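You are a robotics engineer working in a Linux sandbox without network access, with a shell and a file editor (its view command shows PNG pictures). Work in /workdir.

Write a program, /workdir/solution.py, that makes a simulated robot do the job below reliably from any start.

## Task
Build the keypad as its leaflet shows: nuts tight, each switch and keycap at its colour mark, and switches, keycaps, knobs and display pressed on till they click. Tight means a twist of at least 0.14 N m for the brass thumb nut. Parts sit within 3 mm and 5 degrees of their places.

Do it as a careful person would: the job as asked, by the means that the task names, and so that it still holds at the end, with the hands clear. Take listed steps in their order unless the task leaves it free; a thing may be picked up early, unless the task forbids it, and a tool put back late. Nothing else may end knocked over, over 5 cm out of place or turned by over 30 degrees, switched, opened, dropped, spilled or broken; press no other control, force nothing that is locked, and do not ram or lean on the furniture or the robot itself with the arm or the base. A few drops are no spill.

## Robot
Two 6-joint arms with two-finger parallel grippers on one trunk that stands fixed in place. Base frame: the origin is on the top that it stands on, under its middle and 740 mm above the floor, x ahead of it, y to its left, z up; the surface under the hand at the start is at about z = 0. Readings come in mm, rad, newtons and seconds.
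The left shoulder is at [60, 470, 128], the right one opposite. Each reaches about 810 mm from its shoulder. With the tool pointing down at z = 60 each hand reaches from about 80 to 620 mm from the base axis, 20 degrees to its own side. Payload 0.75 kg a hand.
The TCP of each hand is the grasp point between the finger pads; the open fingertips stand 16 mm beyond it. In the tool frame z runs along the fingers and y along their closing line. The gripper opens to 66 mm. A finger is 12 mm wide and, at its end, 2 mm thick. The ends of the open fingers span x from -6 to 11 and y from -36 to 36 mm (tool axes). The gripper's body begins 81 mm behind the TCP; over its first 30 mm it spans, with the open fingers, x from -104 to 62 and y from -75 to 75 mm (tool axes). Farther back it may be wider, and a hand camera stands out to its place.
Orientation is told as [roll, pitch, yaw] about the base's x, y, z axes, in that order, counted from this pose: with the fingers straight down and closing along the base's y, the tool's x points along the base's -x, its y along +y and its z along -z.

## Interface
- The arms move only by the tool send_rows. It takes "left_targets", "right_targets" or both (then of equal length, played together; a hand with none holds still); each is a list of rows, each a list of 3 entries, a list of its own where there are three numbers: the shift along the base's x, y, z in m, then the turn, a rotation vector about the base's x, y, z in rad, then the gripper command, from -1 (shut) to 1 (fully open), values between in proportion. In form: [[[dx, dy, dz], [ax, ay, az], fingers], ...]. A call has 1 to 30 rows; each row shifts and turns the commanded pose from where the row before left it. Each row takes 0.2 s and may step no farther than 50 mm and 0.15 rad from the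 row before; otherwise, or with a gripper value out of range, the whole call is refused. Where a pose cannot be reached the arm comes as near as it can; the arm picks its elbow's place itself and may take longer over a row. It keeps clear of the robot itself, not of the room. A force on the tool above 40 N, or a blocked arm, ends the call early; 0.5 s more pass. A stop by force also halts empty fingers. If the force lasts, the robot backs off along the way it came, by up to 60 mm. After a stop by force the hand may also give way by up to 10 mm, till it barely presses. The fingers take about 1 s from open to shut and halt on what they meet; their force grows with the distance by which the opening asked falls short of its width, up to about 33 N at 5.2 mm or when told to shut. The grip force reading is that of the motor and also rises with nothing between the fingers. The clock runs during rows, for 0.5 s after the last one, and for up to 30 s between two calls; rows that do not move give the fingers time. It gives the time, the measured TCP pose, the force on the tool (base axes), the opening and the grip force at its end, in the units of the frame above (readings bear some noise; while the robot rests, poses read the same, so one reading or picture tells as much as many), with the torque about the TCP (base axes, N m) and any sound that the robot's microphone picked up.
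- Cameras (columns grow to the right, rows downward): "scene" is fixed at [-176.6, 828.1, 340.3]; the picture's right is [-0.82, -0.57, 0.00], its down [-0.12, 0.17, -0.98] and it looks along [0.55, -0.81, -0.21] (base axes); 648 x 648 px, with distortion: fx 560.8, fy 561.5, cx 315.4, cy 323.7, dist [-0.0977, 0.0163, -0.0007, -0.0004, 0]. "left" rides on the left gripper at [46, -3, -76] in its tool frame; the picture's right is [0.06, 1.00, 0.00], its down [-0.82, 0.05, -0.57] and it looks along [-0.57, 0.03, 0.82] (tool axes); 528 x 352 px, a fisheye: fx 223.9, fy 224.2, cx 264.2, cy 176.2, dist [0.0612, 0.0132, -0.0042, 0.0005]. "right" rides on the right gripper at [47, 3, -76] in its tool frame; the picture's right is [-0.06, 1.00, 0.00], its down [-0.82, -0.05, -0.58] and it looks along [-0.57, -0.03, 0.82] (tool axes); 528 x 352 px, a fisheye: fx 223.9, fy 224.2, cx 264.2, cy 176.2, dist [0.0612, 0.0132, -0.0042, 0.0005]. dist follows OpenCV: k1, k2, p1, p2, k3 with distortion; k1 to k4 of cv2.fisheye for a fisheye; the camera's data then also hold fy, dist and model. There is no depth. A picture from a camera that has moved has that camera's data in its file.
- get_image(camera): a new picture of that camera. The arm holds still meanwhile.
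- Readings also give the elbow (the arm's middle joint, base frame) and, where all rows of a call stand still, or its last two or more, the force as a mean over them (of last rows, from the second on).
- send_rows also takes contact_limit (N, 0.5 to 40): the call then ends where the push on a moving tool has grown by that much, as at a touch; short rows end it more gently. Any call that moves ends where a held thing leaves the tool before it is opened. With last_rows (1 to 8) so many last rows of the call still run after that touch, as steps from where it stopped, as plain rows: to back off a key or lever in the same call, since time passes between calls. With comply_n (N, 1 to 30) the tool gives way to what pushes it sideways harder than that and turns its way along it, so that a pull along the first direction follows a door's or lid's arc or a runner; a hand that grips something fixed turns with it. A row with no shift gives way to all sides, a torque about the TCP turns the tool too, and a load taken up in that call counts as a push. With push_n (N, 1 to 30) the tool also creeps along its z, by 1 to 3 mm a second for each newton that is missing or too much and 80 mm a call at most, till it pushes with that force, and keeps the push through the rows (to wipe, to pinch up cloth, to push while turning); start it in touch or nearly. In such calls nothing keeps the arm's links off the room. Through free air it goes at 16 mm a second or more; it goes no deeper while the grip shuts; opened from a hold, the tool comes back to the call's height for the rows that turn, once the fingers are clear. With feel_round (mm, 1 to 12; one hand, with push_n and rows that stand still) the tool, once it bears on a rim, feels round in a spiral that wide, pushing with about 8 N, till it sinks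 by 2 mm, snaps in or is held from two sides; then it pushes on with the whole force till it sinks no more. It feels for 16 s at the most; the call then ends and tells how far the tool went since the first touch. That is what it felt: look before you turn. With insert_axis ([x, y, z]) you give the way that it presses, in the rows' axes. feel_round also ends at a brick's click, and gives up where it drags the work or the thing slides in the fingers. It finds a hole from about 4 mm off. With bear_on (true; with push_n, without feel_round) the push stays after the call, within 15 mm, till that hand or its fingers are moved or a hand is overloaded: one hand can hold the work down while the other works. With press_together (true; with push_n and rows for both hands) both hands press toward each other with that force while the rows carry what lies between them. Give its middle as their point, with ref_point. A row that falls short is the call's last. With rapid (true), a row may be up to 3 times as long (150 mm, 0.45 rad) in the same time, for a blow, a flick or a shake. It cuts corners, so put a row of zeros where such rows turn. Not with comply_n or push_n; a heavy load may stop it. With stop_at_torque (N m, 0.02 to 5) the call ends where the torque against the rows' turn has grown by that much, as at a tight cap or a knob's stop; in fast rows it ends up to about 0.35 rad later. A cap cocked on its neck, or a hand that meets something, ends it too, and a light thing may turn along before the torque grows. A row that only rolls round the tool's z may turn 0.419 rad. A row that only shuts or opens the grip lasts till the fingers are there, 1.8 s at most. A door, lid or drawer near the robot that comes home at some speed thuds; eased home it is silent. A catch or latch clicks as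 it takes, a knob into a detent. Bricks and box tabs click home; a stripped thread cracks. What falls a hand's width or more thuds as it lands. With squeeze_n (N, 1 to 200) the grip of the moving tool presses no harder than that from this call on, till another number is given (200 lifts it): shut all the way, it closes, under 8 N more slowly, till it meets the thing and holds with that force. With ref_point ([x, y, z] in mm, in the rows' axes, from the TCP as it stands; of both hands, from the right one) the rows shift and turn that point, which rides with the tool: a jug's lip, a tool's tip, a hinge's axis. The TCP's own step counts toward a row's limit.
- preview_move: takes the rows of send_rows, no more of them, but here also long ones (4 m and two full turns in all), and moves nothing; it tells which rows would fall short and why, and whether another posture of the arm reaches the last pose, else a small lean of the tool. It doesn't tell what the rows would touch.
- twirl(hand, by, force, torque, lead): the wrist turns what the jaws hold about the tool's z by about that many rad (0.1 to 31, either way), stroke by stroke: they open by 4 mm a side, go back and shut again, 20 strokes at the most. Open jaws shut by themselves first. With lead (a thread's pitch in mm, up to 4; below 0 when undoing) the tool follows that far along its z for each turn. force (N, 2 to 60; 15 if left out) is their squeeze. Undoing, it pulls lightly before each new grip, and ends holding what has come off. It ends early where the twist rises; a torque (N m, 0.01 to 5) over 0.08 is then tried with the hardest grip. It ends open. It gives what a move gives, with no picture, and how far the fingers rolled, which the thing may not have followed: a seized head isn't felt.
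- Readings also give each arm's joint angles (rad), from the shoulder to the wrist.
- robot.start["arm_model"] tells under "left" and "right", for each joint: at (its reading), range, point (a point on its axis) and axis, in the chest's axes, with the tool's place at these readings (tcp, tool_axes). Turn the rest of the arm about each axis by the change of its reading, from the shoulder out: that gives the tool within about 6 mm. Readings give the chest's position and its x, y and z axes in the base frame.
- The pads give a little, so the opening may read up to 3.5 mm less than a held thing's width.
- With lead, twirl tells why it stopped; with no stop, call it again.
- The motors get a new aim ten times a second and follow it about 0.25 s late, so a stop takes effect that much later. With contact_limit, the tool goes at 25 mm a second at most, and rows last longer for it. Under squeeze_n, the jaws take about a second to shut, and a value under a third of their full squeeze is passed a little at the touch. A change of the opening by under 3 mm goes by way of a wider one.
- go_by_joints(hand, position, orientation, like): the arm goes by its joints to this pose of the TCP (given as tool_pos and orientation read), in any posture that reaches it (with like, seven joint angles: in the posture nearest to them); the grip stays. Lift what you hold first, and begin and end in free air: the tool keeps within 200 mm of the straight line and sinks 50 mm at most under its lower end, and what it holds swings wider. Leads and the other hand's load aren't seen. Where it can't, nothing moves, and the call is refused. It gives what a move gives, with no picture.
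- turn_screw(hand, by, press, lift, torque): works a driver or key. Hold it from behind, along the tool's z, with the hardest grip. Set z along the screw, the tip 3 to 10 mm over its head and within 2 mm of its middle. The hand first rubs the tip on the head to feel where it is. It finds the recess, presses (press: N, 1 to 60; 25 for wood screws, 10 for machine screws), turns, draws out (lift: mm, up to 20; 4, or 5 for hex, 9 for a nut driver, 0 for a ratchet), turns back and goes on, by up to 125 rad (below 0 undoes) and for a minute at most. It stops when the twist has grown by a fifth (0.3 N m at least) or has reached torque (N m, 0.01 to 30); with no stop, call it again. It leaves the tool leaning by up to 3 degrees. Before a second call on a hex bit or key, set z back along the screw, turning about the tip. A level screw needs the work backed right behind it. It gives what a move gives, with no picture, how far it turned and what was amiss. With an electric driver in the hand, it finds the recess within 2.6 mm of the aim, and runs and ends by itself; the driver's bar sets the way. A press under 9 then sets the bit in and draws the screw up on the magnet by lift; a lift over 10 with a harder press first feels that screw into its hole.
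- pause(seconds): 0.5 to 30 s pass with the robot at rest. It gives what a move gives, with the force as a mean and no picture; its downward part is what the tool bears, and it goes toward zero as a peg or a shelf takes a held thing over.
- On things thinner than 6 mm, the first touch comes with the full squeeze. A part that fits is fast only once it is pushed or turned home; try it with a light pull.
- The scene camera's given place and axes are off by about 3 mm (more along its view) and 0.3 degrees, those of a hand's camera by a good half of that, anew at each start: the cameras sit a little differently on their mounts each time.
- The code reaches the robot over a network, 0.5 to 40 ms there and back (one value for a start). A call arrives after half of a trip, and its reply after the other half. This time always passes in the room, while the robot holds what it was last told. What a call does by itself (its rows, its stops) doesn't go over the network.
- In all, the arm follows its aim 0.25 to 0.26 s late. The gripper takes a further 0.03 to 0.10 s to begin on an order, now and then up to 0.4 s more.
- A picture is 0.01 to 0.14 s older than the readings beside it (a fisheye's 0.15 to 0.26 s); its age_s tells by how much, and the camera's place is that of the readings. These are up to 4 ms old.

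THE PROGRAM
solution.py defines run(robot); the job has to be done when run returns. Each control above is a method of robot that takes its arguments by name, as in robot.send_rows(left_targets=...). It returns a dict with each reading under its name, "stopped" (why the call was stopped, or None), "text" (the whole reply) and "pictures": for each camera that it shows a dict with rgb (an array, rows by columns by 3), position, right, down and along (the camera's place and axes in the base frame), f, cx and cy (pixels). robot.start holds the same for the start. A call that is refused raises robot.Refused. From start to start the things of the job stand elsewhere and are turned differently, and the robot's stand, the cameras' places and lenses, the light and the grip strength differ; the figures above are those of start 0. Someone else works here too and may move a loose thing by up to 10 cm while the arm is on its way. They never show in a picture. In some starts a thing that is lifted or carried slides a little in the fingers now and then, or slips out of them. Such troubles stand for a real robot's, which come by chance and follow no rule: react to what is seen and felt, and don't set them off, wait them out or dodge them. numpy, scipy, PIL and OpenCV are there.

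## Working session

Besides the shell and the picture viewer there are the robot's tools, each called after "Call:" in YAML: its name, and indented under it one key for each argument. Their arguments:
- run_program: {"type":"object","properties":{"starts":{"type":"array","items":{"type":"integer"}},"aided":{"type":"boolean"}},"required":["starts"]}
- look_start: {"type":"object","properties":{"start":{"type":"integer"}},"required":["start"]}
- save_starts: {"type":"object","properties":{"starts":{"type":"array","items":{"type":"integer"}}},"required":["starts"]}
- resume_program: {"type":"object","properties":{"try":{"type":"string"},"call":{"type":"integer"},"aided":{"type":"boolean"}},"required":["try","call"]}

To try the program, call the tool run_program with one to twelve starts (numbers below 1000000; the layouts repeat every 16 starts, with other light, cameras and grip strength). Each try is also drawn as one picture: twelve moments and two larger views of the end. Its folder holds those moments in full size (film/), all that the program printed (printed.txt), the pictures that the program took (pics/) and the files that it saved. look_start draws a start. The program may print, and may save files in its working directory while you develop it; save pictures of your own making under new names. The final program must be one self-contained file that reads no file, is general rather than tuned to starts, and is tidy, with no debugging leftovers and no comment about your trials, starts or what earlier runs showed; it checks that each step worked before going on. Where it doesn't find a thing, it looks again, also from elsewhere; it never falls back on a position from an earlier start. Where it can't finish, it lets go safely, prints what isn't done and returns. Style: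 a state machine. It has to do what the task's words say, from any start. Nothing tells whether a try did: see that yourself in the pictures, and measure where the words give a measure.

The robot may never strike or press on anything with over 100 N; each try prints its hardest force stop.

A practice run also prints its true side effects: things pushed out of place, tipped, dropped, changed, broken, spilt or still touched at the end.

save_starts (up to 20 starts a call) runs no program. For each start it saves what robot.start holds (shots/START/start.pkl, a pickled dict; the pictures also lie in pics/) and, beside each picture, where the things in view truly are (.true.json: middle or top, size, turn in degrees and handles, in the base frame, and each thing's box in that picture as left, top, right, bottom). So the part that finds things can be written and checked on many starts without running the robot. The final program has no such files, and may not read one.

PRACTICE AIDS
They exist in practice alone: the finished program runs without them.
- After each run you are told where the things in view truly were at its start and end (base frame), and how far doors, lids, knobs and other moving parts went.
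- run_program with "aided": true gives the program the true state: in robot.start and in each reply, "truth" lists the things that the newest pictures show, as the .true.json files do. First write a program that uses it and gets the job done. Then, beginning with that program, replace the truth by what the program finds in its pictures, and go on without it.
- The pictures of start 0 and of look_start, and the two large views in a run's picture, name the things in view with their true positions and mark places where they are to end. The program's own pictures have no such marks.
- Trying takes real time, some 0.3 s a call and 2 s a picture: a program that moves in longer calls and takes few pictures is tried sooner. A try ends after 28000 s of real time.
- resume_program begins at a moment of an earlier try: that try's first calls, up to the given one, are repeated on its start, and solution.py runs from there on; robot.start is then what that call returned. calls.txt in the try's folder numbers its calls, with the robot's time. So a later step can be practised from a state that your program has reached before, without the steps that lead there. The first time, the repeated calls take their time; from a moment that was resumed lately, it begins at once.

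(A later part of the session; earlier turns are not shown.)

```bash
cd /workdir; cat src/m_arm.py; cat src/n_survey.py
```

```text
# ---------------------------------------------------------------- moving an arm

FULL_OPENING = 66.0
TRAVEL_HEIGHT = 90.0
LONGEST_SPAN = 598.0        # from shoulder to wrist
STIFFNESS = np.array([400.0, 400.0, 180.0, 60.0, 60.0, 10.0])     # of the joints, in N m for each rad
UP = np.array([0, 0, 1.0])
GRIPPER_BODY = np.array([(x, sign * y, -81) for x, y in ((-104, 25), (-25, 75), (25, 75), (62, 25)) for sign in (1, -1)])
SIDE_WALL, LEAFLETS = 615.0, 575.0      # the y and the x that the hand's body has to stay within


class Trouble(Exception):
    """A step did not work out."""


def raised(frame, by):
    return pose(by * UP) @ frame


def reach_of(side, points):
    """How far points lie from a shoulder, seen from above."""
    return np.linalg.norm(np.asarray(points)[..., :2] - SHOULDERS[side][:2], axis=-1)


def outward_at(side, frame):
    return unit(np.r_[frame[:2, 3] - SHOULDERS[side][:2], 0])


def span_of(side, tool):
    return np.linalg.norm(apply(tool, (0, 0, -WRIST_TO_TCP)) - SHOULDERS[side])


def eased(side, tool, longest=LONGEST_SPAN):
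    """The pose, leant outward about the TCP as far as it takes to come within the arm's reach."""
    for _ in range(160):
        if span_of(side, tool) > longest:
            tool = nudged(tool, np.r_[0, 0, 0, 0.005 * np.cross(outward_at(side, tool), UP)])
    return tool


def line(start, goal, pace):
    """Poses along the straight way from start to goal, pace mm apart at most."""
    step = step_to(start, goal)
    count = int(np.ceil(max(np.linalg.norm(step[:3]) / pace, np.linalg.norm(step[3:]) / 0.1, 1)))
    return [nudged(start, step * k / count) for k in range(1, count + 1)]


def grip_pose(at, yaw=0.0, lean=0.0):
    """The tool pose that has the middle of the fingertips at this point, leaning about their closing line."""
    return hand_down(at, yaw) @ pose(turn=(0, lean, 0)) @ pose((-FINGER_MIDDLE, 0, -FINGERTIP))


def shortfall(room):
    """The cost of too little room: 0 from a room of 1 up, 1 where there is none."""
    return float(np.sum(np.maximum(1 - np.asarray(room), 0) ** 2))


def strain(side, tool):
    """How near a tool pose comes to the arm's limits and to the room: 0 when easy, above 1 when not to be used."""
    joints = joints_for(side, tool)
    if joints is None:
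        return 100.0
    body = apply(tool, GRIPPER_BODY)
    elbow = abs(SHOULDERS[side][1] + 300 * np.sin(joints[1]) * np.sin(joints[0]))
    to_feet = min(np.linalg.norm(body[:, :2] - middle, axis=1).min() - radius for middle, radius in FEET)
    return shortfall([(LONGEST_SPAN - span_of(side, tool)) / 45, (3.0 - joints[2]) / 0.3, (1.7 - abs(joints[3])) / 0.5,
                      (2.15 - joints[4]) / 0.2, (joints[4] - 0.15) / 0.2, (2.9 - abs(joints[5])) / 0.5,
                      (SIDE_WALL - 15 - elbow) / 40, (SIDE_WALL - np.abs(body[:, 1]).max()) / 30,
                      (body[:, 2].min() - 28) / 15, to_feet / 25, (LEAFLETS - body[:, 0].max()) / 50])


def sweep(side, start, goal, pace):
    """Poses between two poses, along which all joints turn evenly."""
    ends = [joints_for(side, eased(side, frame)) for frame in (start, goal)]
    if any(joints is None for joints in ends):
        raise Trouble(f"the {side} arm does not reach there")

    def poses(count):
        return [chain(side, joints)[0] for joints in np.linspace(*ends, count + 1)]

    coarse = poses(8)
    steps = np.linalg.norm(np.reshape([step_to(a, b) for a, b in zip(coarse, coarse[1:])], (8, 2, 3)), axis=2)
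    return poses(int(np.ceil(8 * np.max(steps / (pace, 0.135)) + 1e-6)))[1:]


def way_out(side, frame):
    """Two poses that lead from near the robot's feet to where the hand can turn freely."""
    drawn_out = pose(outward_at(side, frame) * max(260 - reach_of(side, frame[:3, 3]), 0)) @ frame
    swing = pose(SHOULDERS[side], (0, 0, 0.05 * np.sign(SHOULDERS[side][1]))) @ pose(-SHOULDERS[side])
    swung = drawn_out
    while np.linalg.norm(swung[:2, 3]) < 200:
        swung = swing @ swung
    return [drawn_out, swung]


class Arm:
    """One arm with its camera. Goals are true poses; the calibration turns them into commands."""

    def __init__(self, robot, side):
        self.robot, self.side = robot, side
        self.calibration = Calibration(side)
        self.gains = (1, 1, 1)
        self.reply = robot.start
        self.aim = self.read_pose()     # the commanded pose
        self.sure_of_aim = False
        self.lag = np.zeros(6)          # how far the joints stay behind their aim at the end of a descent
        self.gap = FULL_OPENING
        self.sounds = ""

    def reading(self, name):
        return np.array(self.reply[f"{self.side}_{name}"])

    def read_pose(self):
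        frame = hand_down(self.reading("tool_pos"))
        frame[:3, :3] = Rotation.from_euler("xyz", self.reading("orientation")).as_matrix() @ frame[:3, :3]
        return frame

    def true_pose(self):
        return self.calibration.to_true(self.read_pose())

    def to_read(self, goal):
        for longest in (604, 598, 590, 580):
            read = self.calibration.to_read(eased(self.side, goal, longest))
            if read is not None:
                return eased(self.side, read)
        raise Trouble(f"the {self.side} arm does not reach there")

    def look(self):
        picture = self.robot.get_image(camera=self.side)["pictures"][self.side]
        return View(picture, self.calibration, float(self.reading("opening")), self.gains)

    def rows(self, aims):
        fingers = float(np.clip(2 * self.gap / FULL_OPENING - 1, -1, 1))
        steps = [step_to(a, b) for a, b in zip([self.aim] + aims, aims)]
        return {f"{self.side}_targets": [[(step[:3] / 1000).tolist(), step[3:].tolist(), fingers] for step in steps]}

    def follow(self, aims, **options):
        """Sends one row for each commanded pose. Returns why the arm stopped early, if it did."""
        for begin in range(0, len(aims), 30):
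            batch = [eased(self.side, aim) for aim in aims[begin:begin + 30]]
            self.reply = self.robot.send_rows(**self.rows(batch), **options)
            self.sounds += "".join(row for row in self.reply["text"].splitlines() if row.startswith("heard"))
            stopped = self.reply["stopped"] or ("out of reach" if "out of reach" in self.reply["text"] else None)
            if stopped:
                self.aim, self.sure_of_aim = self.read_pose(), False
                return stopped
            self.aim = batch[-1]
        return None

    def take_command(self):
        """Makes the commanded pose a known one again; the hand has to be in free air."""
        aim = eased(self.side, raised(self.read_pose(), 10))
        orientation = Rotation.from_matrix((aim @ hand_down((0, 0, 0)))[:3, :3]).as_euler("xyz")
        self.reply = self.robot.go_by_joints(hand=self.side, position=aim[:3, 3].tolist(),
                                             orientation=orientation.tolist(),
                                             like=self.reading("joint angles").tolist())
        self.aim, self.sure_of_aim = aim, True

    def move(self, aims):
        stopped = self.follow(aims)
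        if stopped:
            raise Trouble(f"the {self.side} arm was stopped on its way: {stopped}")

    def shift(self, step, pace=20.0, rest=0, **options):
        """Shifts (and turns) the commanded pose in a straight line."""
        aims = line(self.aim, nudged(self.aim, np.r_[step, np.zeros(6 - len(step))]), pace)
        return self.follow(aims + aims[-1:] * rest, **options)

    def rise(self, by, pace=15.0):
        """Lifts the hand into free air."""
        self.shift(by * UP, pace)
        if not self.sure_of_aim:
            self.take_command()

    def way_to(self, aim, over, pace):
        """Commanded poses that lead up to the height over, across, and down to the aim."""
        start, end = (eased(self.side, raised(frame, max(over - frame[2, 3], 0))) for frame in (self.aim, aim))
        stops = [start, end]
        if np.linalg.norm(step_to(start, end) / (90, 90, 500, 0.4, 0.4, 0.4)) > 1:
            stops[1:1] = way_out(self.side, start) + way_out(self.side, end)[::-1]
        aims = line(self.aim, start, 25) if start[2, 3] > self.aim[2, 3] + 1 else []
        for before, after in zip(stops, stops[1:]):
            aims += [] if np.allclose(before, after) else sweep(self.side, before, after, pace)
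        return aims + (line(end, aim, 25) if end[2, 3] > aim[2, 3] + 1 else [aim])

    def can_go(self, goal):
        """Whether the way to this pose keeps clear of the robot itself."""
        aims = self.way_to(self.to_read(goal), TRAVEL_HEIGHT, 40.0)
        if all(np.linalg.norm(aim[:2, 3] - middle) > radius + 150 for aim in aims for middle, radius in FEET):
            return True
        rows = self.rows(aims[::-(1 + len(aims) // 30)][::-1])
        return "every row is in reach" in self.robot.preview_move(**rows)["text"]

    def go(self, goal, over=TRAVEL_HEIGHT, pace=40.0):
        """Moves to about this pose, crossing at the height over or higher."""
        self.move(self.way_to(self.to_read(goal), over, pace))

    def land(self, goal, tolerance=0.5, over=0.0, pace=40.0, attempts=4):
        """Comes down onto this pose, and again until it is within tolerance. Returns the step that is left.

        Coming from a leaning, turned pose above, all joints take up their friction the same way each time."""
        read = self.to_read(goal)
        for attempt in range(attempts):
            aim = nudged(read, self.lag)
            above = nudged(aim, np.r_[32 * UP, 0.05 * outward_at(self.side, read) + 0.03 * UP])
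            way = self.way_to(above, over, pace) if over and not attempt else line(self.aim, above, 20)
            self.move(way + [above] * 2 + line(above, raised(aim, 11), 7) + line(raised(aim, 11), aim, 3) + [aim])
            miss = step_to(self.read_pose(), read)
            self.lag = self.lag + miss * (0.6 if attempt else 1)
            if np.linalg.norm(miss * (1, 1, 0.25, 30, 30, 60)) < tolerance * (1 + attempt / 4):
                break
        return miss

    def arrive(self, goal, over=TRAVEL_HEIGHT, pace=40.0):
        """Comes down onto a pose in free air at a new place, and learns the joints' lag there."""
        self.lag = np.zeros(6)
        self.land(goal, over=over, pace=pace, attempts=1)

    def sink_to(self, height, beyond=3.0):
        """Lowers the tool to this true height, aiming at most beyond mm deeper. Returns how far above it stays."""
        left = self.true_pose()[2, 3] - height
        room = left + beyond
        while left > 0.5 and room > 0.3:
            step = min(max(left - 0.7, 0.8), room)
            self.move(line(self.aim, raised(self.aim, -step), 3.0) + [raised(self.aim, -step)])
            room, left = room - step, self.true_pose()[2, 3] - height
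        return left

    def set_gap(self, gap, squeeze=200):
        self.gap = min(gap, FULL_OPENING)
        self.follow([self.aim] * 2, squeeze_n=squeeze)

    def holds(self, width):
        return self.gap == 0 and max(width - 4, 2) < self.reading("opening") < width + 2

    def roll(self, by, step=0.41, **options):
        """Turns the tool about its own axis. Returns why it stopped early, if it did."""
        count = int(np.ceil(abs(by) / step))
        aims = [self.aim @ level((0, 0, 0), by * k / count) for k in range(1, count + 1)]
        return self.follow(aims + aims[-1:], **options)

    def roll_to(self, angle, step=0.41, **options):
        return self.roll(angle - joints_for(self.side, self.aim)[5], step, **options)

    def push(self):
        return float(self.reading("contact_force")[2])

    def feel_down(self, depth, force=3.0):
        """Lowers the tool until it bears on something, by this depth at most. Returns whether it does."""
        free, top = self.push(), self.read_pose()[2, 3]
        clearance = self.aim[2, 3] - top
        while top - self.read_pose()[2, 3] < depth:
            self.move([raised(self.aim, -2.5)] * 3)
            lost = clearance - (self.aim[2, 3] - self.read_pose()[2, 3])
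            if self.push() - free > force and lost > 1 or lost > 8:
                return True
        return False

    def press(self, force, depth):
        """Bears straight down until something snaps, up to this force and depth, and eases off again.

        Returns whether it snapped."""
        start, free, top = self.aim, self.push(), self.read_pose()[2, 3]
        joints = joints_for(self.side, start)
        tool, axes, places = chain(self.side, joints)
        # Under a load the soft joints would also push sideways, unless the aim gives way with them.
        give = step_to(start, chain(self.side, joints - np.cross(axes, tool[:3, 3] - places)[:, 2] / 1000 / STIFFNESS)[0])
        self.sounds, load = "", 0.0
        for sunk in np.arange(2.5, depth + 1.5 * force, 2.5):
            self.move([nudged(raised(start, -sunk), 0.45 * max(load - 6, 0) * give * (1, 1, 0, 1, 1, 1))] * 3)
            load = self.push() - free
            log('    press %.1f down %.1f F %s'%(sunk,top-self.read_pose()[2,3],self.reading('contact_force')))  #dbg
            if "snap" in self.sounds or load > force or top - self.read_pose()[2, 3] > depth:
                break
        eased_off = raised(start, self.read_pose()[2, 3] - top)
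        self.move(line(self.aim, eased_off, 8.0))
        return "snap" in self.sounds and "pop" not in self.sounds


# ---------------------------------------------------------------- looking over the bench

# Where each hand looks from, as x, y, z and yaw.
SURVEYS = {
    "left": [(400, 290, 150, 0), (290, 290, 150, 0), (300, 290, 90, 1.57), (380, 250, 90, 0.3), (400, 130, 150, 0),
             (330, 250, 100, -1.57), (330, 100, 150, -1.57), (280, 20, 130, -1.57), (200, 120, 150, -1.57),
             (250, 280, 100, -2.9), (250, 100, 130, -0.5), (300, 400, 150, 0)],
    "right": [(330, -430, 150, 0), (400, -300, 150, 0), (400, -150, 150, 0), (300, -30, 150, 0.6),
              (330, -60, 130, 1.57), (230, -60, 150, 1.57), (230, -170, 150, 1.57), (230, -300, 150, 1.57),
              (260, -420, 150, 1.57), (250, -330, 100, 2.9), (200, -170, 100, 2.9), (300, -250, 80, 1.57),
              (320, -220, 80, 0), (330, -300, 80, -1.57), (200, -250, 150, -1.57), (260, -480, 150, -1.57)]}
# The height at which each hand sees things of a strong colour, and how unsure that is.
COLOUR_HEIGHTS = {
    "left": {"pink": (22, 1), "orange": (25, 2), "green": (16, 8)},
    "right": {"red": (13, 3), "yellow": (13, 2), "green": (13, 3), "blue": (13, 3), "orange": (25, 2), "purple": (12, 3)}}


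def look_from(arm, stops):
    """Takes a picture from each stop."""
    views = []
    for *at, yaw in stops:
        arm.go(hand_down(at, yaw), over=75)
        views.append(arm.look())
    return views


def calibrate(arm):
    """Looks over the arm's side of the bench and fits the calibration to the pictures, which it returns."""
    arm.take_command()
    views = look_from(arm, SURVEYS[arm.side])
    fit_mount(arm.calibration, views)
    arm.gains = white_balance(views)
    for view in views:
        view.refresh(arm.gains)
    align_views(arm.calibration, views, COLOUR_HEIGHTS[arm.side])
    for view in views:
        view.refresh(arm.gains)
    return views


def park(arm):
    *at, yaw = SURVEYS[arm.side][-1]
    arm.go(hand_down(at, yaw), over=110)


def look_at(arm, at, height, earlier=()):
    """Takes a picture of this point from the easiest pose whose camera is well away from those of earlier views."""
    options = []
    for yaw, lean, back in product(np.arange(12) * np.pi / 6, (0, 0.25, 0.5), (0, 35, 70)):
        tool = grip_pose(at + height * UP, yaw, lean) @ pose((back, 0, 0))
        camera = apply(tool, arm.calibration.mount[:3, 3])
        cost = strain(arm.side, tool) + lean + back / 60 + 0.02 * np.linalg.norm(turn_of(tool @ inverse(arm.aim)))
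        options.append((cost + shortfall([np.linalg.norm(camera - view.camera[:3, 3]) / 80 for view in earlier]) * 3, tool))
    for cost, tool in sorted(options, key=first)[:12]:
        if cost < 3 and arm.can_go(tool):
            arm.go(tool)
            return arm.look()
    raise Trouble(f"the {arm.side} hand cannot look at {at.round()}")
```

```bash
cd /workdir; sed -n 1,330p src/p_job.py
```

```text
# ---------------------------------------------------------------- the job

MOST_FAILURES = 9
GOOD_SHARE = 0.35       # of a large part's outline that a picture has to bear out
BOARD_TRAVEL = 75.0     # the height at which boards are carried
SMALL_PARTS_REGION = np.array([(10, -580), (515, 110)])
BOARDS_REGION = np.array([(60, -120), (540, 450)])


class Step:
    """One board or small part that goes onto the case, or, without a place there, only out of its way."""

    def __init__(self, part, at=None, under=None, near=None):
        self.part, self.under, self.failures = part, under, 0
        self.near = near        # where to fetch it from, if that matters
        self.mounted = False    # whether it has been let go on its seat
        self.board = part if isinstance(part, Board) else None
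        if self.board:
            self.name, self.seat = part.name, pose(part.seat)
        else:
            self.kind, self.name = part[0], f"{part[1]} {part[0]}"
            self.shape, self.fitting = SHAPES[self.kind], FITTINGS[self.kind]
            self.seat = None if at is None else pose((*at, self.fitting.home))


def leaflet_steps():
    steps = []
    for board in BOARDS:
        steps.append(Step(board, under=steps[-1] if steps else None))
    plate = steps[-1]
    steps += [Step(("nut", "brass"), (x, STUD_Y), plate) for x in STUD_X]
    switches = [Step(("switch", colour), (KEY_X[colour], STUD_Y), plate) for colour in COLOURS]
    steps += switches + [Step(("cap", switch.part[1]), switch.seat[:2, 3], switch) for switch in switches]
    steps.append(Step(("display", "purple"), apply(pose(CIRCUIT.seat), HEADER.mean(axis=0))[:2], plate))
    return steps + [Step(("knob", "grey"), CIRCUIT.seat[:2] + at, plate) for at in ENCODERS]


class Job:
    """The state machine. Each state is a method that returns the next state."""

    def __init__(self, robot):
        self.robot = robot
        self.left, self.right = Arm(robot, "left"), Arm(robot, "right")
        self.arm = self.left            # the arm at work; all poses are as this arm sees them
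        self.to_do, self.done, self.left_undone = leaflet_steps(), [], []
        self.mat = self.case = self.case_goal = self.drag = None
        self.case_moves = 0
        self.boards, self.homes = {}, {}    # where each loose board was last seen, and where it can be put back
        self.sightings = []
        self.target = None              # the sighting being fetched, with its pictures and its pose
        self.grip = self.held = None    # the grip in use, and the pose of the held part in the tool's frame

    def run(self):
        state = self.survey
        while state:
            try:
                state = state()
            except (Trouble, self.robot.Refused) as trouble:
                log('TROUBLE',trouble)  #dbg
                print(f"trouble in {state.__name__}: {trouble}")
                if state == self.finish or not self.to_do or self.mat is None:
                    break
                self.step.failures += 1
                state = self.finish if self.step.failures > 2 * MOST_FAILURES else self.recover
        missing = [step.name for step in self.left_undone + self.to_do]
        print("not done: " + ", ".join(missing) if missing else "the keypad is built")

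    @property
    def step(self):
        return self.to_do[0]

    # ------------------------------------------------------------ what lies where

    def keypad(self, *more):
        """The case with all that is on it by now, and with what these further steps add."""
        steps = self.done + list(more)
        blocks = [block(apply(step.seat, square(*step.shape.size)), step.fitting.home) for step in steps if not step.board]
        return stack([step.board for step in steps if step.board], blocks)

    def obstacles(self, but=None):
        """Boxes around the mat, the keypad and the loose small parts."""
        along = self.mat[1] - self.mat[0]
        boxes = [(level(self.mat[0], np.arctan2(along[1], along[0])), [(0, 0, -20), (np.linalg.norm(along), 840, MAT_TOP)])]
        boxes += [(self.case, corners) for corners in self.keypad().blocks + [block(square(*CASE.size), -20)]]
        boxes += [(self.case, block(circle(6, STUD_TOP, (x, STUD_Y)), 0)) for x in STUD_X]
        for sighting in self.sightings:
            score, part = sighting.best()
            if sighting is not but and score > 0.75:
                boxes.append((sighting.fits[part][1], block(square(*SHAPES[part[0]].size + 2), -10)))
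            elif sighting is not but and sighting.clearness > 0.25:
                boxes.append((pose(sighting.at), block(square(22, 22, 8), -20)))
        return boxes

    def free_spot(self, near):
        """A bare place on the mat, close to a point."""
        def cost(spot):
            room = [np.linalg.norm((spot - sighting.at)[:2]) - 12 for sighting in self.sightings]
            room += [inside(self.mat, spot), -inside(footprint(CASE, self.case), spot), 540 - reach_of("right", spot)]
            return shortfall(np.array(room) / 42) + np.linalg.norm((spot - near)[:2]) / 600

        return min(ground_grid((210, -350), (420, 0), MAT_TOP, 12.0).reshape(-1, 3), key=cost)

    def look_past(self, view):
        """The picture without the pixels of the thing in the hand."""
        if self.held is not None:
            corners = self.step.board.rim if self.step.board else self.step.shape.corners
            view.blank(apply(view.tool @ self.held, corners))
        return view

    def locate(self, views, board, floor, region):
        """Searches pictures for a large part, which may lean. Returns its pose and how well that is borne out."""
        frame = search_board(views, board, floor, region)[1]
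        lean = (0.15, 0.03) if board in BOARDS else (0.01, 0.01)
        frame, shares = follow_outlines(views, board, frame, (8, 8, 10, *lean, 0.05), (12, 8, 6, 4, 3, 2, 2))
        log('  locate',board.name,ps(frame),shares.round(2),*follow_outlines.last)  #dbg
        return frame, shares

    def search(self, board, last_seen, floor):
        """Looks for a large part where it was last seen, then all over the arm's side. Returns its pose."""
        self.arm.gap = self.arm.gap if self.held is not None else FULL_OPENING
        for all_over in (False, True):
            views = [self.look_past(view) for view in look_from(self.arm, SURVEYS[self.arm.side] * all_over)]
            at = (self.locate(views, board, floor, BENCH)[0] if all_over else last_seen)[:3, 3]
            views = []
            for _ in range(4):
                views.append(self.look_past(look_at(self.arm, at, 105, views)))
                frame, shares = self.locate(views, board, floor, at[:2] + [[-170], [170]])
                if min(shares) > GOOD_SHARE and len(views) > 1:
                    return frame
                if shares[0] > GOOD_SHARE:
                    at = (at + frame[:3, 3]) / 2
                elif len(views) > 1:
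                    break
        raise Trouble(f"the {board.name} is not to be seen")

    def find_case(self):
        self.case = self.search(self.keypad(), self.case, MAT_TOP + CASE_FEET)

    def measure_case(self):
        """Takes a picture and updates the case's pose from it. Returns the picture."""
        view = self.arm.look()
        past = self.look_past(copy(view))
        for reaches in ((6, 4, 3, 2, 2), (16, 12, 8, 6, 4, 3, 2, 2)):
            frame, shares = follow_outlines([past], self.keypad(), level(self.case[:3, 3], yaw_of(self.case)),
                                            (4, 4, 3, 0.006, 0.006, 0.03), reaches)
            log('  case #%d'%view.n,ps(frame),shares.round(2),*follow_outlines.last)  #dbg
            if min(shares) > GOOD_SHARE:
                self.case = frame
                return view
        self.arm.rise(30)
        self.find_case()
        raise Trouble("the case was not where it had been")

    def use(self, arm):
        if arm is not self.arm:
            park(self.arm)
            self.arm = arm
            self.find_case()

    def sight(self, views, region):
        """Replaces the sightings in a region by those in these pictures."""
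        outside = [old for old in self.sightings if np.any(old.at[:2] < region[0]) or np.any(old.at[:2] > region[1])]
        self.sightings = outside + find_sightings(views, footprint(CASE, self.case), region)

    def look_around(self, at):
        views = []
        for _ in range(3):
            views.append(look_at(self.arm, at, 100, views))
        self.sight(views, np.clip(at[:2] + [[-130], [130]], *SMALL_PARTS_REGION))

    # ------------------------------------------------------------ states: the course of the job

    def survey(self):
        views = calibrate(self.left)
        self.boards = {board: self.locate(views, board, 15, BOARDS_REGION)[0] for board in BOARDS}
        self.arm = self.right
        views = calibrate(self.right)
        self.mat = find_mat(views)
        self.case, shares = self.locate(views, CASE, MAT_TOP + CASE_FEET, BENCH)
        if min(shares) < GOOD_SHARE:
            self.find_case()
        self.sight(views, SMALL_PARTS_REGION)
        return self.choose_step

    def choose_step(self):
        while self.to_do and (self.step.failures > MOST_FAILURES or self.step.under in self.left_undone):
            self.left_undone.append(self.to_do.pop(0))
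        if not self.to_do:
            return self.finish
        if self.step.seat is not None and self.plan_case():
            return self.clear_way
        self.use(self.left if self.step.board else self.right)
        if self.step.mounted:
            return self.check_board if self.step.board else self.take_nut_anew if self.step.kind == "nut" else self.check_part
        return self.fetch_board if self.step.board else self.find_part

    def plan_case(self):
        """Whether the case has to be moved; if so, sets its goal and the next drag toward it."""
        for_boards = self.step.board is not None
        now = awkwardness(self.case, for_boards, self.mat)
        margin = 0.9 if self.case_goal is None and (self.done or self.case_moves) else 0.3
        if now > margin and self.case_goal is None:
            self.case_goal = place_for_case(
                self.case, for_boards, self.mat, [point for board, frame in self.boards.items() for point in apply(frame, board.rim)],
                [sighting.at for sighting in self.sightings if sighting.best()[0] > 0.75])
        self.drag = None
        if now > margin and now > awkwardness(self.case_goal, for_boards, self.mat) + margin and self.case_moves < 14:
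            self.drag = next_drag(self.case, self.case_goal, self.mat, self.arm.side)
        log('  awkward %.2f'%now,'goal',None if self.case_goal is None else (ps(self.case_goal),'%.2f'%awkwardness(self.case_goal,for_boards,self.mat)),self.drag and (self.drag.side,self.drag.end,ps(self.drag.way[-1])))  #dbg
        self.case_goal = self.case_goal if self.drag else None
        return self.drag is not None

    def clear_way(self):
        """Has a small part set aside if it lies where the case is to go."""
        self.case_moves += 1
        for sighting in self.sightings:
            score, part = sighting.best()
            if score > 0.75 and self.case_moves < 8 and in_the_way(self.drag.way, self.case_goal, sighting.at)[0]:
                self.to_do.insert(0, Step(part, near=sighting.at))
                return self.choose_step
        return self.move_case

    def step_done(self):
        log('DONE',self.step.name,'failures',self.step.failures)  #dbg
        self.done.append(self.to_do.pop(0))
        return self.choose_step

    def recover(self):
        """Lifts the hand clear, and goes on with or without the part in it."""
        self.arm.rise(40)
        if self.held is None:
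            if self.arm.gap == 0:
                self.arm.set_gap(40)
            return self.choose_step
        if not self.arm.holds(self.grip.width):
            return self.lose_part
        if self.step.board:
            return self.put_board_back if self.step.failures % 2 == 0 else self.lay_board
        return self.set_part_down if self.step.failures % 3 == 0 or self.step.seat is None or not self.grip.direct else self.check_hold

    def lose_part(self):
        """The part has left the fingers; it is looked for where it may have fallen."""
        at = apply(self.arm.true_pose(), self.held[:3, 3])
        print(f"the {self.step.name} slipped out of the fingers")
        self.held = None
        self.arm.set_gap(FULL_OPENING)
        if self.step.board:
            self.boards[self.step.board] = pose(np.r_[at[:2], RACK_TOP])
        else:
            self.look_around((at + self.target.at) / 2)
        return self.choose_step

    def finish(self):
        if self.held is not None:
            self.put_board_back() if self.step.board else self.set_part_down()
        self.arm.rise(30)
        park(self.arm)

    # ------------------------------------------------------------ states: the case and the boards

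    def move_case(self):
        """Leads one end of the case toward where both arms reach it, by the stud or by the nut on it."""
        self.use(self.left if self.drag.side == "left" else self.right)
        arm, end = self.arm, self.drag.end
        top = max([CASE.size[2]] + [step.board.seat[2] + step.board.size[2] for step in self.done if step.board])
        grip, arm.gap = raised(self.drag.grip, top - CASE.size[2]), FULL_OPENING
        arm.arrive(raised(self.case @ grip, 50))
        self.measure_case()
        arm.gap = 34
        arm.land(raised(self.case @ grip, 8), 1.5)
        arm.sink_to((self.case @ grip)[2, 3] + 1.5)
        arm.set_gap(0)
        log('  shut',arm.reading('opening'),arm.reading('finger_force'))  #dbg
        nuts = [step for step in self.done if not step.board and step.kind == "nut" and step.seat[0, 3] * end > 0]
        if arm.holds(SHAPES["nut"].size[0] if nuts else 5):
            floor = arm.true_pose()[2, 3]
            for _ in range(5):
                if arm.true_pose()[2, 3] < floor + 6:
                    arm.shift(8 * UP, pace=4, rest=2)
            way = dragged(self.case, end, self.drag.way[-1])
            lifted = step_to(arm.to_read(way[0] @ grip), arm.aim)
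            log('  lifted',lifted.round(2),'real %.1f'%(arm.true_pose()[2,3]-floor))  #dbg
            arm.follow([nudged(arm.to_read(frame @ grip), lifted) for frame in way[1:] + way[-1:]])
            self.case = raised(arm.true_pose() @ inverse(grip), floor - arm.true_pose()[2, 3])
            log('  at end real %.1f'%(arm.true_pose()[2,3]-floor),arm.reading('contact_force'))  #dbg
            arm.sink_to(floor + 2, beyond=20)
        arm.set_gap(34)
        arm.rise(50)
        for step in nuts:
            self.done.remove(step)
            self.to_do.insert(0, step)
        self.find_case()
        return self.choose_step

    def fetch_board(self):
        arm, board = self.arm, self.step.board
        arm.gap = FULL_OPENING
        lying = self.boards[board]
        if self.step.failures:
            lying = self.boards[board] = self.search(board, lying, RACK_TOP - 5)
        if board is DAMPER and np.sin(yaw_of(lying)) > 0:
            lying = lying @ level((0, 0, 0), np.pi)
        seat = self.case @ self.step.seat
        tool = min(board_grips(), key=lambda grip: strain(arm.side, lying @ grip) + strain(arm.side, seat @ grip)
                   + reach_of(arm.side, (seat @ grip)[:3, 3]) / 500)
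        # A board that has come to lie on the case hides it; it goes back to its place first.
        on_case = beside_case(self.case, apply(lying, board.rim)).min() < 3 and board in self.homes
        self.grip = Grip(0, lying, tool, board.size[1], board.size[1] + 14, not on_case)
        if not on_case:
            arm.go(raised(seat @ tool @ pose((40, 0, 0)), 42))
            self.measure_case()
        arm.arrive(raised(lying @ tool @ pose((40, 0, 0)), 40))
        lying, shares = follow_outlines([arm.look()], board, lying, (6, 6, 4, 0.02, 0.01, 0.05), (12, 8, 6, 4, 3, 2, 2))
        log('  board',ps(lying),shares.round(2),*follow_outlines.last)  #dbg
        if min(shares) < 0.7 * GOOD_SHARE:
            raise Trouble(f"the {board.name} is not where it had been")
        arm.gap = min(self.grip.gap, FULL_OPENING)
        arm.land(raised(lying @ tool, 10), 1.2)
        arm.sink_to((lying @ tool)[2, 3])
        arm.set_gap(0)
        if not arm.holds(self.grip.width):
            arm.set_gap(self.grip.gap)
            raise Trouble(f"the fingers missed the {board.name}")
        self.held = inverse(arm.true_pose()) @ lying
        self.homes.setdefault(board, lying)
        arm.shift(40 * UP, pace=10)
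        return self.put_board_back if on_case else self.lay_board
```

```bash
cd /workdir; sed -n 331,650p src/p_job.py
```

```text
    def put_board_back(self):
        arm, home = self.arm, self.homes[self.step.board]
        arm.arrive(raised(home @ inverse(self.held), 30), over=BOARD_TRAVEL, pace=30)
        arm.feel_down(34)
        arm.set_gap(self.grip.gap)
        self.held, self.boards[self.step.board] = None, home
        self.step.failures += 1
        arm.rise(45)
        return self.choose_step

    def measure_board(self, view, spreads, reaches):
        """Updates the pose of the board in the hand. Returns whether the picture bears it out."""
        if not self.arm.holds(self.grip.width):
            raise Trouble(f"the {self.step.name} is no longer in the hand")
        frame, shares = follow_outlines([view], self.step.board, view.tool @ self.held, spreads, reaches)
        log('  held #%d'%view.n,ps(inverse(view.tool@self.held)@frame),shares.round(2),*follow_outlines.last,'to seat',ps(inverse(self.case@self.step.seat)@frame))  #dbg
        if min(shares) > 0.7 * GOOD_SHARE:
            self.held = inverse(view.tool) @ frame
        return min(shares) > 0.7 * GOOD_SHARE

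    def lay_board(self):
        """Lowers the board over the studs and lets go above its seat, for it to slide down them."""
        arm, step = self.arm, self.step

        def goal(height):
            return raised(self.case @ step.seat @ inverse(self.held), height)

        arm.arrive(goal(38), over=BOARD_TRAVEL, pace=30)
        view = arm.look()
        if not (self.measure_board(view, (2, 2, 2, 0.03, 0.03, 0.02), (6, 4, 3, 2, 2))
                or self.measure_board(view, (6, 6, 6, 0.1, 0.1, 0.05), (20, 14, 10, 6, 4, 3, 2, 2))):
            raise Trouble(f"the {step.name} has shifted in the fingers")
        hover = STUD_TOP - step.seat[2, 3] + 4.5
        for _ in range(3):
            arm.land(goal(hover), 0.6)
            view = arm.look()
            self.measure_board(view, (1, 1, 1, 0.01, 0.01, 0.01), (5, 3, 2, 2))
            if np.linalg.norm(step_to(arm.true_pose(), goal(hover))[:2]) < 1.0:
                break
        case, shares = follow_outlines([self.look_past(view)], self.keypad(), self.case, (2, 2, 1, 0.003, 0.003, 0.01))
        log('  case below',ps(inverse(self.case)@case),shares.round(2),*follow_outlines.last)  #dbg
        # Beside the circuit board there is no room for a finger below the top of the rim.
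        arm.sink_to(goal(9.5 if step.board is CIRCUIT else 3)[2, 3])
        arm.set_gap(self.grip.width + 8)
        self.held, step.mounted = None, True
        arm.rise(45)
        return self.check_board

    def check_board(self):
        arm, step = self.arm, self.step
        seat = self.boards[step.board] = self.case @ step.seat
        arm.gap, step.mounted = FULL_OPENING, False
        arm.go(raised(seat @ self.grip.tool @ pose((40, 0, 0)), 42), over=0)
        view = arm.look()
        case = follow_outlines([view], self.keypad(step), self.case, (4, 4, 3, 0.006, 0.006, 0.03))[0]
        frame, shares = follow_outlines([view], step.board, seat, (3, 3, 3, 0.03, 0.03, 0.02))
        off = step_to(seat, frame)
        log('  laid #%d'%view.n,ps(inverse(seat)@frame),shares.round(2),*follow_outlines.last,'on case',ps(inverse(case@step.seat)@frame))  #dbg
        if min(shares) < 0.7 * GOOD_SHARE or np.linalg.norm(off[:2]) > 4 or off[2] > 3.5 or np.linalg.norm(off[3:]) > 0.045:
            raise Trouble(f"the {step.name} does not lie on its seat")
        del self.boards[step.board]
        return self.step_done

    # ------------------------------------------------------------ states: fetching a small part

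    def find_part(self):
        """Takes a close look at the likeliest sighting of the part."""
        arm, part = self.arm, self.step.part
        arm.gap = FULL_OPENING
        likely = [sighting for sighting in self.sightings if part not in sighting.ruled_out and sighting.rating(part) > 0.33]
        if self.step.near is not None:
            likely = [sighting for sighting in likely if np.linalg.norm(sighting.at - self.step.near) < 25]
            if not likely:
                self.to_do.pop(0)
                return self.choose_step
        if not likely:
            self.sight(look_from(arm, SURVEYS[arm.side]), SMALL_PARTS_REGION)
            raise Trouble(f"the {self.step.name} had to be searched for anew")
        sighting = self.target = max(likely, key=lambda entry: entry.rating(part))
        expected = sighting.best()[0] > 0.75
        sighting.ruled_out.add(part)
        sighting.inspect(lambda earlier: look_at(arm, sighting.at, 35, earlier), part)
        log('  inspect',part,sighting.at.round(),[v.n for v in sighting.views],{p[0][:3]+p[1][:3]:round(f[0],2) for p,f in sighting.fits.items() if p},ps(sighting.fits[part][1]) if part in sighting.fits else '')  #dbg
        score, seen = sighting.best()
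        if seen == part and score > 0.68:
            sighting.ruled_out.clear()
            return self.pick_part
        if expected and score < 0.68:
            self.look_around(sighting.at)
            raise Trouble(f"the {self.step.name} is not where it had been")
        return self.find_part

    def pick_part(self):
        arm, step, sighting = self.arm, self.step, self.target
        frame = sighting.fits[step.part][1]
        on_mat = inside(self.mat, sighting.at) > (4 if tilt_of(frame) > 0.12 else -3.5)
        lift = MAT_TOP * on_mat - step.shape.lowest(frame)
        options = grips(arm.side, step.kind, raised(frame, lift * (abs(lift) < 5)), self.obstacles(but=sighting))
        grip = next((grip for grip in options[:16] if arm.can_go(raised(grip.part @ grip.tool, 3))), None)
        if grip is None:
            raise Trouble(f"there is no way to take hold of the {step.name}")
        log('  grip cost %.2f'%grip.cost,'direct',grip.direct,'gap',grip.gap,ps(grip.part@grip.tool@hand_down((0,0,0))))  #dbg
        arm.gap, frame = grip.gap, grip.part
        arm.arrive(raised(frame @ grip.tool, 35))
        lean = 0.1 * (tilt_of(frame) > 0.12)
        for height in (apply(frame, step.shape.corners)[:, 2].max() + 3 - apply(frame @ grip.tool, finger_ends(20))[:, 2].min(), 4):
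            sighting.views.append(arm.look())
            frame = frame if lean else level(frame[:3, 3], yaw_of(frame))
            frame = fit_shape(patches_of(sighting.views, step.kind, frame), step.part, frame,
                              (3, 3, 3, lean, lean, max(lean, 0.15 * bool(step.shape.period))), (2, 1, 0, 0))
            score = likeness(sighting.views[-1:], step.kind, frame)
            log('  pre #%d'%sighting.views[-1].n,ps(frame),'%.2f'%score)  #dbg
            if score < 0.4:
                raise Trouble(f"the {step.name} has moved")
            arm.land(raised(frame @ grip.tool, height), 1.2 if height > 4 else 0.8)
        arm.sink_to((frame @ grip.tool)[2, 3])
        arm.set_gap(0)
        if not arm.holds(grip.width):
            arm.set_gap(grip.gap)
            raise Trouble(f"the fingers missed the {step.name}")
        # The pads centre and square the part; they leave its place and its lean along their faces as it was.
        off = step_to(inverse(grip.tool), inverse(arm.true_pose()) @ frame)
        self.grip, self.held = grip, nudged(inverse(grip.tool), off * (1, 0, 1, 0, 1, 0))
        log('  shut',arm.reading('opening'),'off',off.round(2))  #dbg
        self.sightings.remove(sighting)
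        arm.shift(35 * UP, pace=12)
        return self.check_hold if grip.direct and step.seat is not None else self.set_part_down

    def measure_part(self):
        """Updates the pose of the part in the hand. Returns how far it has turned in the fingers."""
        arm, step = self.arm, self.step
        if not arm.holds(self.grip.width):
            raise Trouble(f"the {step.name} is no longer in the hand")
        view = arm.look().in_tool()
        patches = patches_of([view], step.kind, self.held)
        loose = fit_shape(patches, step.part, self.held, (4, 0.5, 4, 0.01, 0.15, 0.01), (4, 3, 2, 1, 0, 0, 0))
        turned = abs(step_to(self.held, loose)[4])
        prior = self.held.copy()
        prior[:3, 3] = apply(loose, step.shape.middle) - prior[:3, :3] @ step.shape.middle
        tight = fit_shape(patches, step.part, prior, (2, 0.5, 2, 0, 0, 0), (1, 0, 0))
        log('  hold #%d'%view.n,'loose',(step_to(self.held,loose)*[1,1,1,57,57,57]).round(1),'%.2f'%likeness([view],step.kind,loose),'tight',step_to(self.held,tight)[:3].round(1),'%.2f'%likeness([view],step.kind,tight),'at',tight[:3,3].round(1))  #dbg
        self.held = loose if turned > 0.1 else tight
        return turned

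    def set_part_down(self):
        """Stands the part on a bare place, as upright as it goes, to take it anew from there."""
        arm, step = self.arm, self.step
        spot = self.free_spot(np.array([300, -230, 0]))
        goal = setting_down(arm.side, step.kind, self.held, spot, self.obstacles())
        arm.arrive(raised(goal, 35))
        self.measure_part()
        goal = setting_down(arm.side, step.kind, self.held, spot, self.obstacles())
        log('  set down',ps(goal@self.held),'tool',ps(goal@hand_down((0,0,0))))  #dbg
        arm.arrive(raised(goal, 20), over=0)
        arm.land(raised(goal, 6), 2.0)
        arm.feel_down(12)
        frame = arm.true_pose() @ self.held
        arm.set_gap(self.grip.width + 10)
        self.held = None
        self.sightings.append(Sighting(apply(frame, step.shape.middle), 0.5, {step.part: (0.76, frame)}, disturbed=True))
        step.failures += 1
        arm.rise(45)
        return self.choose_step

    # ------------------------------------------------------------ states: mounting a small part

    def mounting_pose(self, height):
        """The tool pose that has the held part this high over where it first meets its seat."""
        step = self.step
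        entry = self.case @ raised(step.seat, step.fitting.entry - step.fitting.home + height)
        # The camera sees the case best when it looks from the middle toward the nearer end.
        outward = np.pi * (step.seat[0, 3] < 0)
        tools = [entry @ level((0, 0, 0), outward + turn) @ inverse(self.held) for turn in (0, np.pi)]
        return tools[strain(self.arm.side, tools[0]) > strain(self.arm.side, tools[1]) + 0.4]

    def check_hold(self):
        """Measures the part in the fingers against the bare mat beside the keypad."""
        tool = self.mounting_pose(20)
        tool[:2, 3] = self.free_spot(tool[:3, 3])[:2]
        self.arm.go(tool, over=75)
        self.measure_part()
        off = step_to(inverse(self.grip.tool), self.held)
        if abs(off[0]) > 4 or not -3 < off[2] < 3.5 or abs(off[4]) > 0.1:
            return self.set_part_down
        return self.align_part

    def align_part(self):
        arm = self.arm
        arm.arrive(self.mounting_pose(25), over=75)
        self.measure_case()
        for attempt in range(3):
            arm.land(self.mounting_pose(6), 0.55)
            if not attempt:
                self.measure_case()
            miss = step_to(arm.true_pose(), self.mounting_pose(6))
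            log('  hover miss',(miss*[1,1,1,57,57,57]).round(1))  #dbg
            if np.linalg.norm(miss[:2]) < 0.7 and abs(miss[2]) < 3:
                break
        if not arm.holds(self.grip.width):
            raise Trouble(f"the {self.step.name} is no longer in the hand")
        return self.run_nut_down if self.step.kind == "nut" else self.press_part

    def above_seat(self):
        return (inverse(self.case @ self.step.seat) @ self.arm.true_pose() @ self.held)[:3, 3]

    def press_part(self):
        arm, step = self.arm, self.step
        travel = step.fitting.entry - step.fitting.home
        snapped = arm.press(step.fitting.force, travel + 12)
        log('  pressed',snapped,self.above_seat().round(1),arm.sounds)  #dbg
        if not snapped and self.above_seat()[2] > 0.35 * travel:
            raise Trouble(f"the {step.name} did not go in")
        arm.set_gap(self.grip.width + 7)
        self.held, step.mounted = None, snapped
        arm.rise(40)
        return self.check_part if snapped else self.press_from_above

    def press_from_above(self):
        """Pushes a part that has gone in but has not snapped, with the shut fingers."""
        arm, step = self.arm, self.step
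        top = grip_pose(apply(self.case @ step.seat, step.shape.height * UP), yaw_of(arm.true_pose() @ hand_down((0, 0, 0))))
        arm.set_gap(0)
        arm.land(raised(top, 8), 0.8)
        snapped = arm.press(step.fitting.force + 4, 14)
        log('  top press',snapped,(inverse(top)@arm.true_pose())[:3,3].round(1),arm.sounds)  #dbg
        arm.rise(40)
        arm.set_gap(40)
        return self.check_part if snapped else self.take_back

    def take_back(self):
        """The part is not home, so it counts as a loose part that lies on the keypad."""
        frame, self.step.mounted = self.case @ self.step.seat, False
        self.sightings.append(Sighting(apply(frame, self.step.shape.middle), 0.5, {self.step.part: (0.76, frame)}, disturbed=True))
        raise Trouble(f"the {self.step.name} is not home")

    def check_part(self):
        step = self.step
        view = self.measure_case()
        frame = self.case @ step.seat
        patches = patches_of([view], step.kind, frame)
        fit=fit_shape(patches,step.part,frame,(2,2,3,0,0,0),(2,1,0,0));log('  seated',paint_of(patches,step.kind,frame),'%.2f'%likeness([view],step.kind,frame),(inverse(frame)@fit)[:3,3].round(1))  #dbg
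        return self.step_done

    # ------------------------------------------------------------ states: the nuts

    def regrip_nut(self, squeeze):
        """Opens the fingers, rolls back, and shuts them again around the stud."""
        arm = self.arm
        arm.set_gap(28)
        off = apply(self.case @ self.step.seat, (0, 0, 5.5)) - apply(arm.true_pose(), (FINGER_MIDDLE - NUT_OFF_MIDDLE, 0, FINGERTIP))
        arm.shift(np.clip(0.4 * off, -2, 2))
        arm.roll_to(-2.2)
        arm.set_gap(0, squeeze)
        log('    regrip off',off.round(1),'op',arm.reading('opening'))  #dbg
        return arm.holds(self.step.shape.size[0])

    def run_nut_down(self):
        """Turns the nut with a light grip until it goes hard."""
        arm = self.arm
        if self.held is not None:
            if not arm.sure_of_aim or not arm.feel_down(11):
                raise Trouble("the nut did not meet the stud")
            log('  on stud',self.above_seat().round(1))  #dbg
            if np.linalg.norm(self.above_seat()[:2]) > 1.2 and self.step.failures < 4:
                raise Trouble("the nut came down beside the stud's middle")
            self.held, self.step.mounted = None, True
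            arm.set_gap(0, 15)
        for _ in range(14):
            if arm.roll_to(2.5, stop_at_torque=0.1) or not self.regrip_nut(15):
                break
        return self.take_nut_anew

    def take_nut_anew(self):
        """Looks at the nut on its stud and centres the fingers around it."""
        arm, step = self.arm, self.step
        arm.set_gap(32)
        arm.rise(45)
        yaw = yaw_of(self.case) + np.pi * (step.seat[0, 3] < 0)

        def around_nut():
            return grip_pose(apply(self.case @ step.seat, (0, 0, 4)), yaw) @ pose((NUT_OFF_MIDDLE, 0, 0))

        arm.arrive(raised(around_nut(), 32), over=0.1)
        view = self.measure_case()
        seat = self.case @ step.seat
        score, frame = guesses(view, apply(seat, step.shape.middle), "nut", seat[2, 3], (0,), 8)[0]
        log('  nut on stud %.2f'%score,(inverse(seat)@frame)[:3,3].round(1))  #dbg
        if score < 0.45 or np.linalg.norm(step_to(seat, frame)[:2]) > 4.5:
            return self.take_back
        arm.land(raised(around_nut(), 3), 0.8)
        arm.sink_to(around_nut()[2, 3])
        return self.tighten_nut

    def tighten_nut(self):
        """Turns the nut with the hardest grip until the twist stays high and the fingers slip on it."""
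        arm, twists = self.arm, []
        while len(twists) < 8 and self.regrip_nut(200):
            stopped = arm.roll(0.9, 0.1)
            twists.append(float(arm.reading("torque")[2]))
            log('    twist',twists[-1],stopped or '')  #dbg
            if stopped:
                break
            if sum(twist > 0.13 for twist in twists[-4:]) >= 3:
                arm.set_gap(32)
                arm.rise(45)
                return self.step_done
            if len(twists) > 2 and max(twists[-3:]) < 0.11:
                break
        self.step.failures += 1
        if self.step.failures > MOST_FAILURES:
            arm.set_gap(32)
            raise Trouble("the nut does not go tight")
        return self.run_nut_down if arm.sure_of_aim and self.regrip_nut(15) else self.take_nut_anew


def run(robot):
    Job(robot).run()
```

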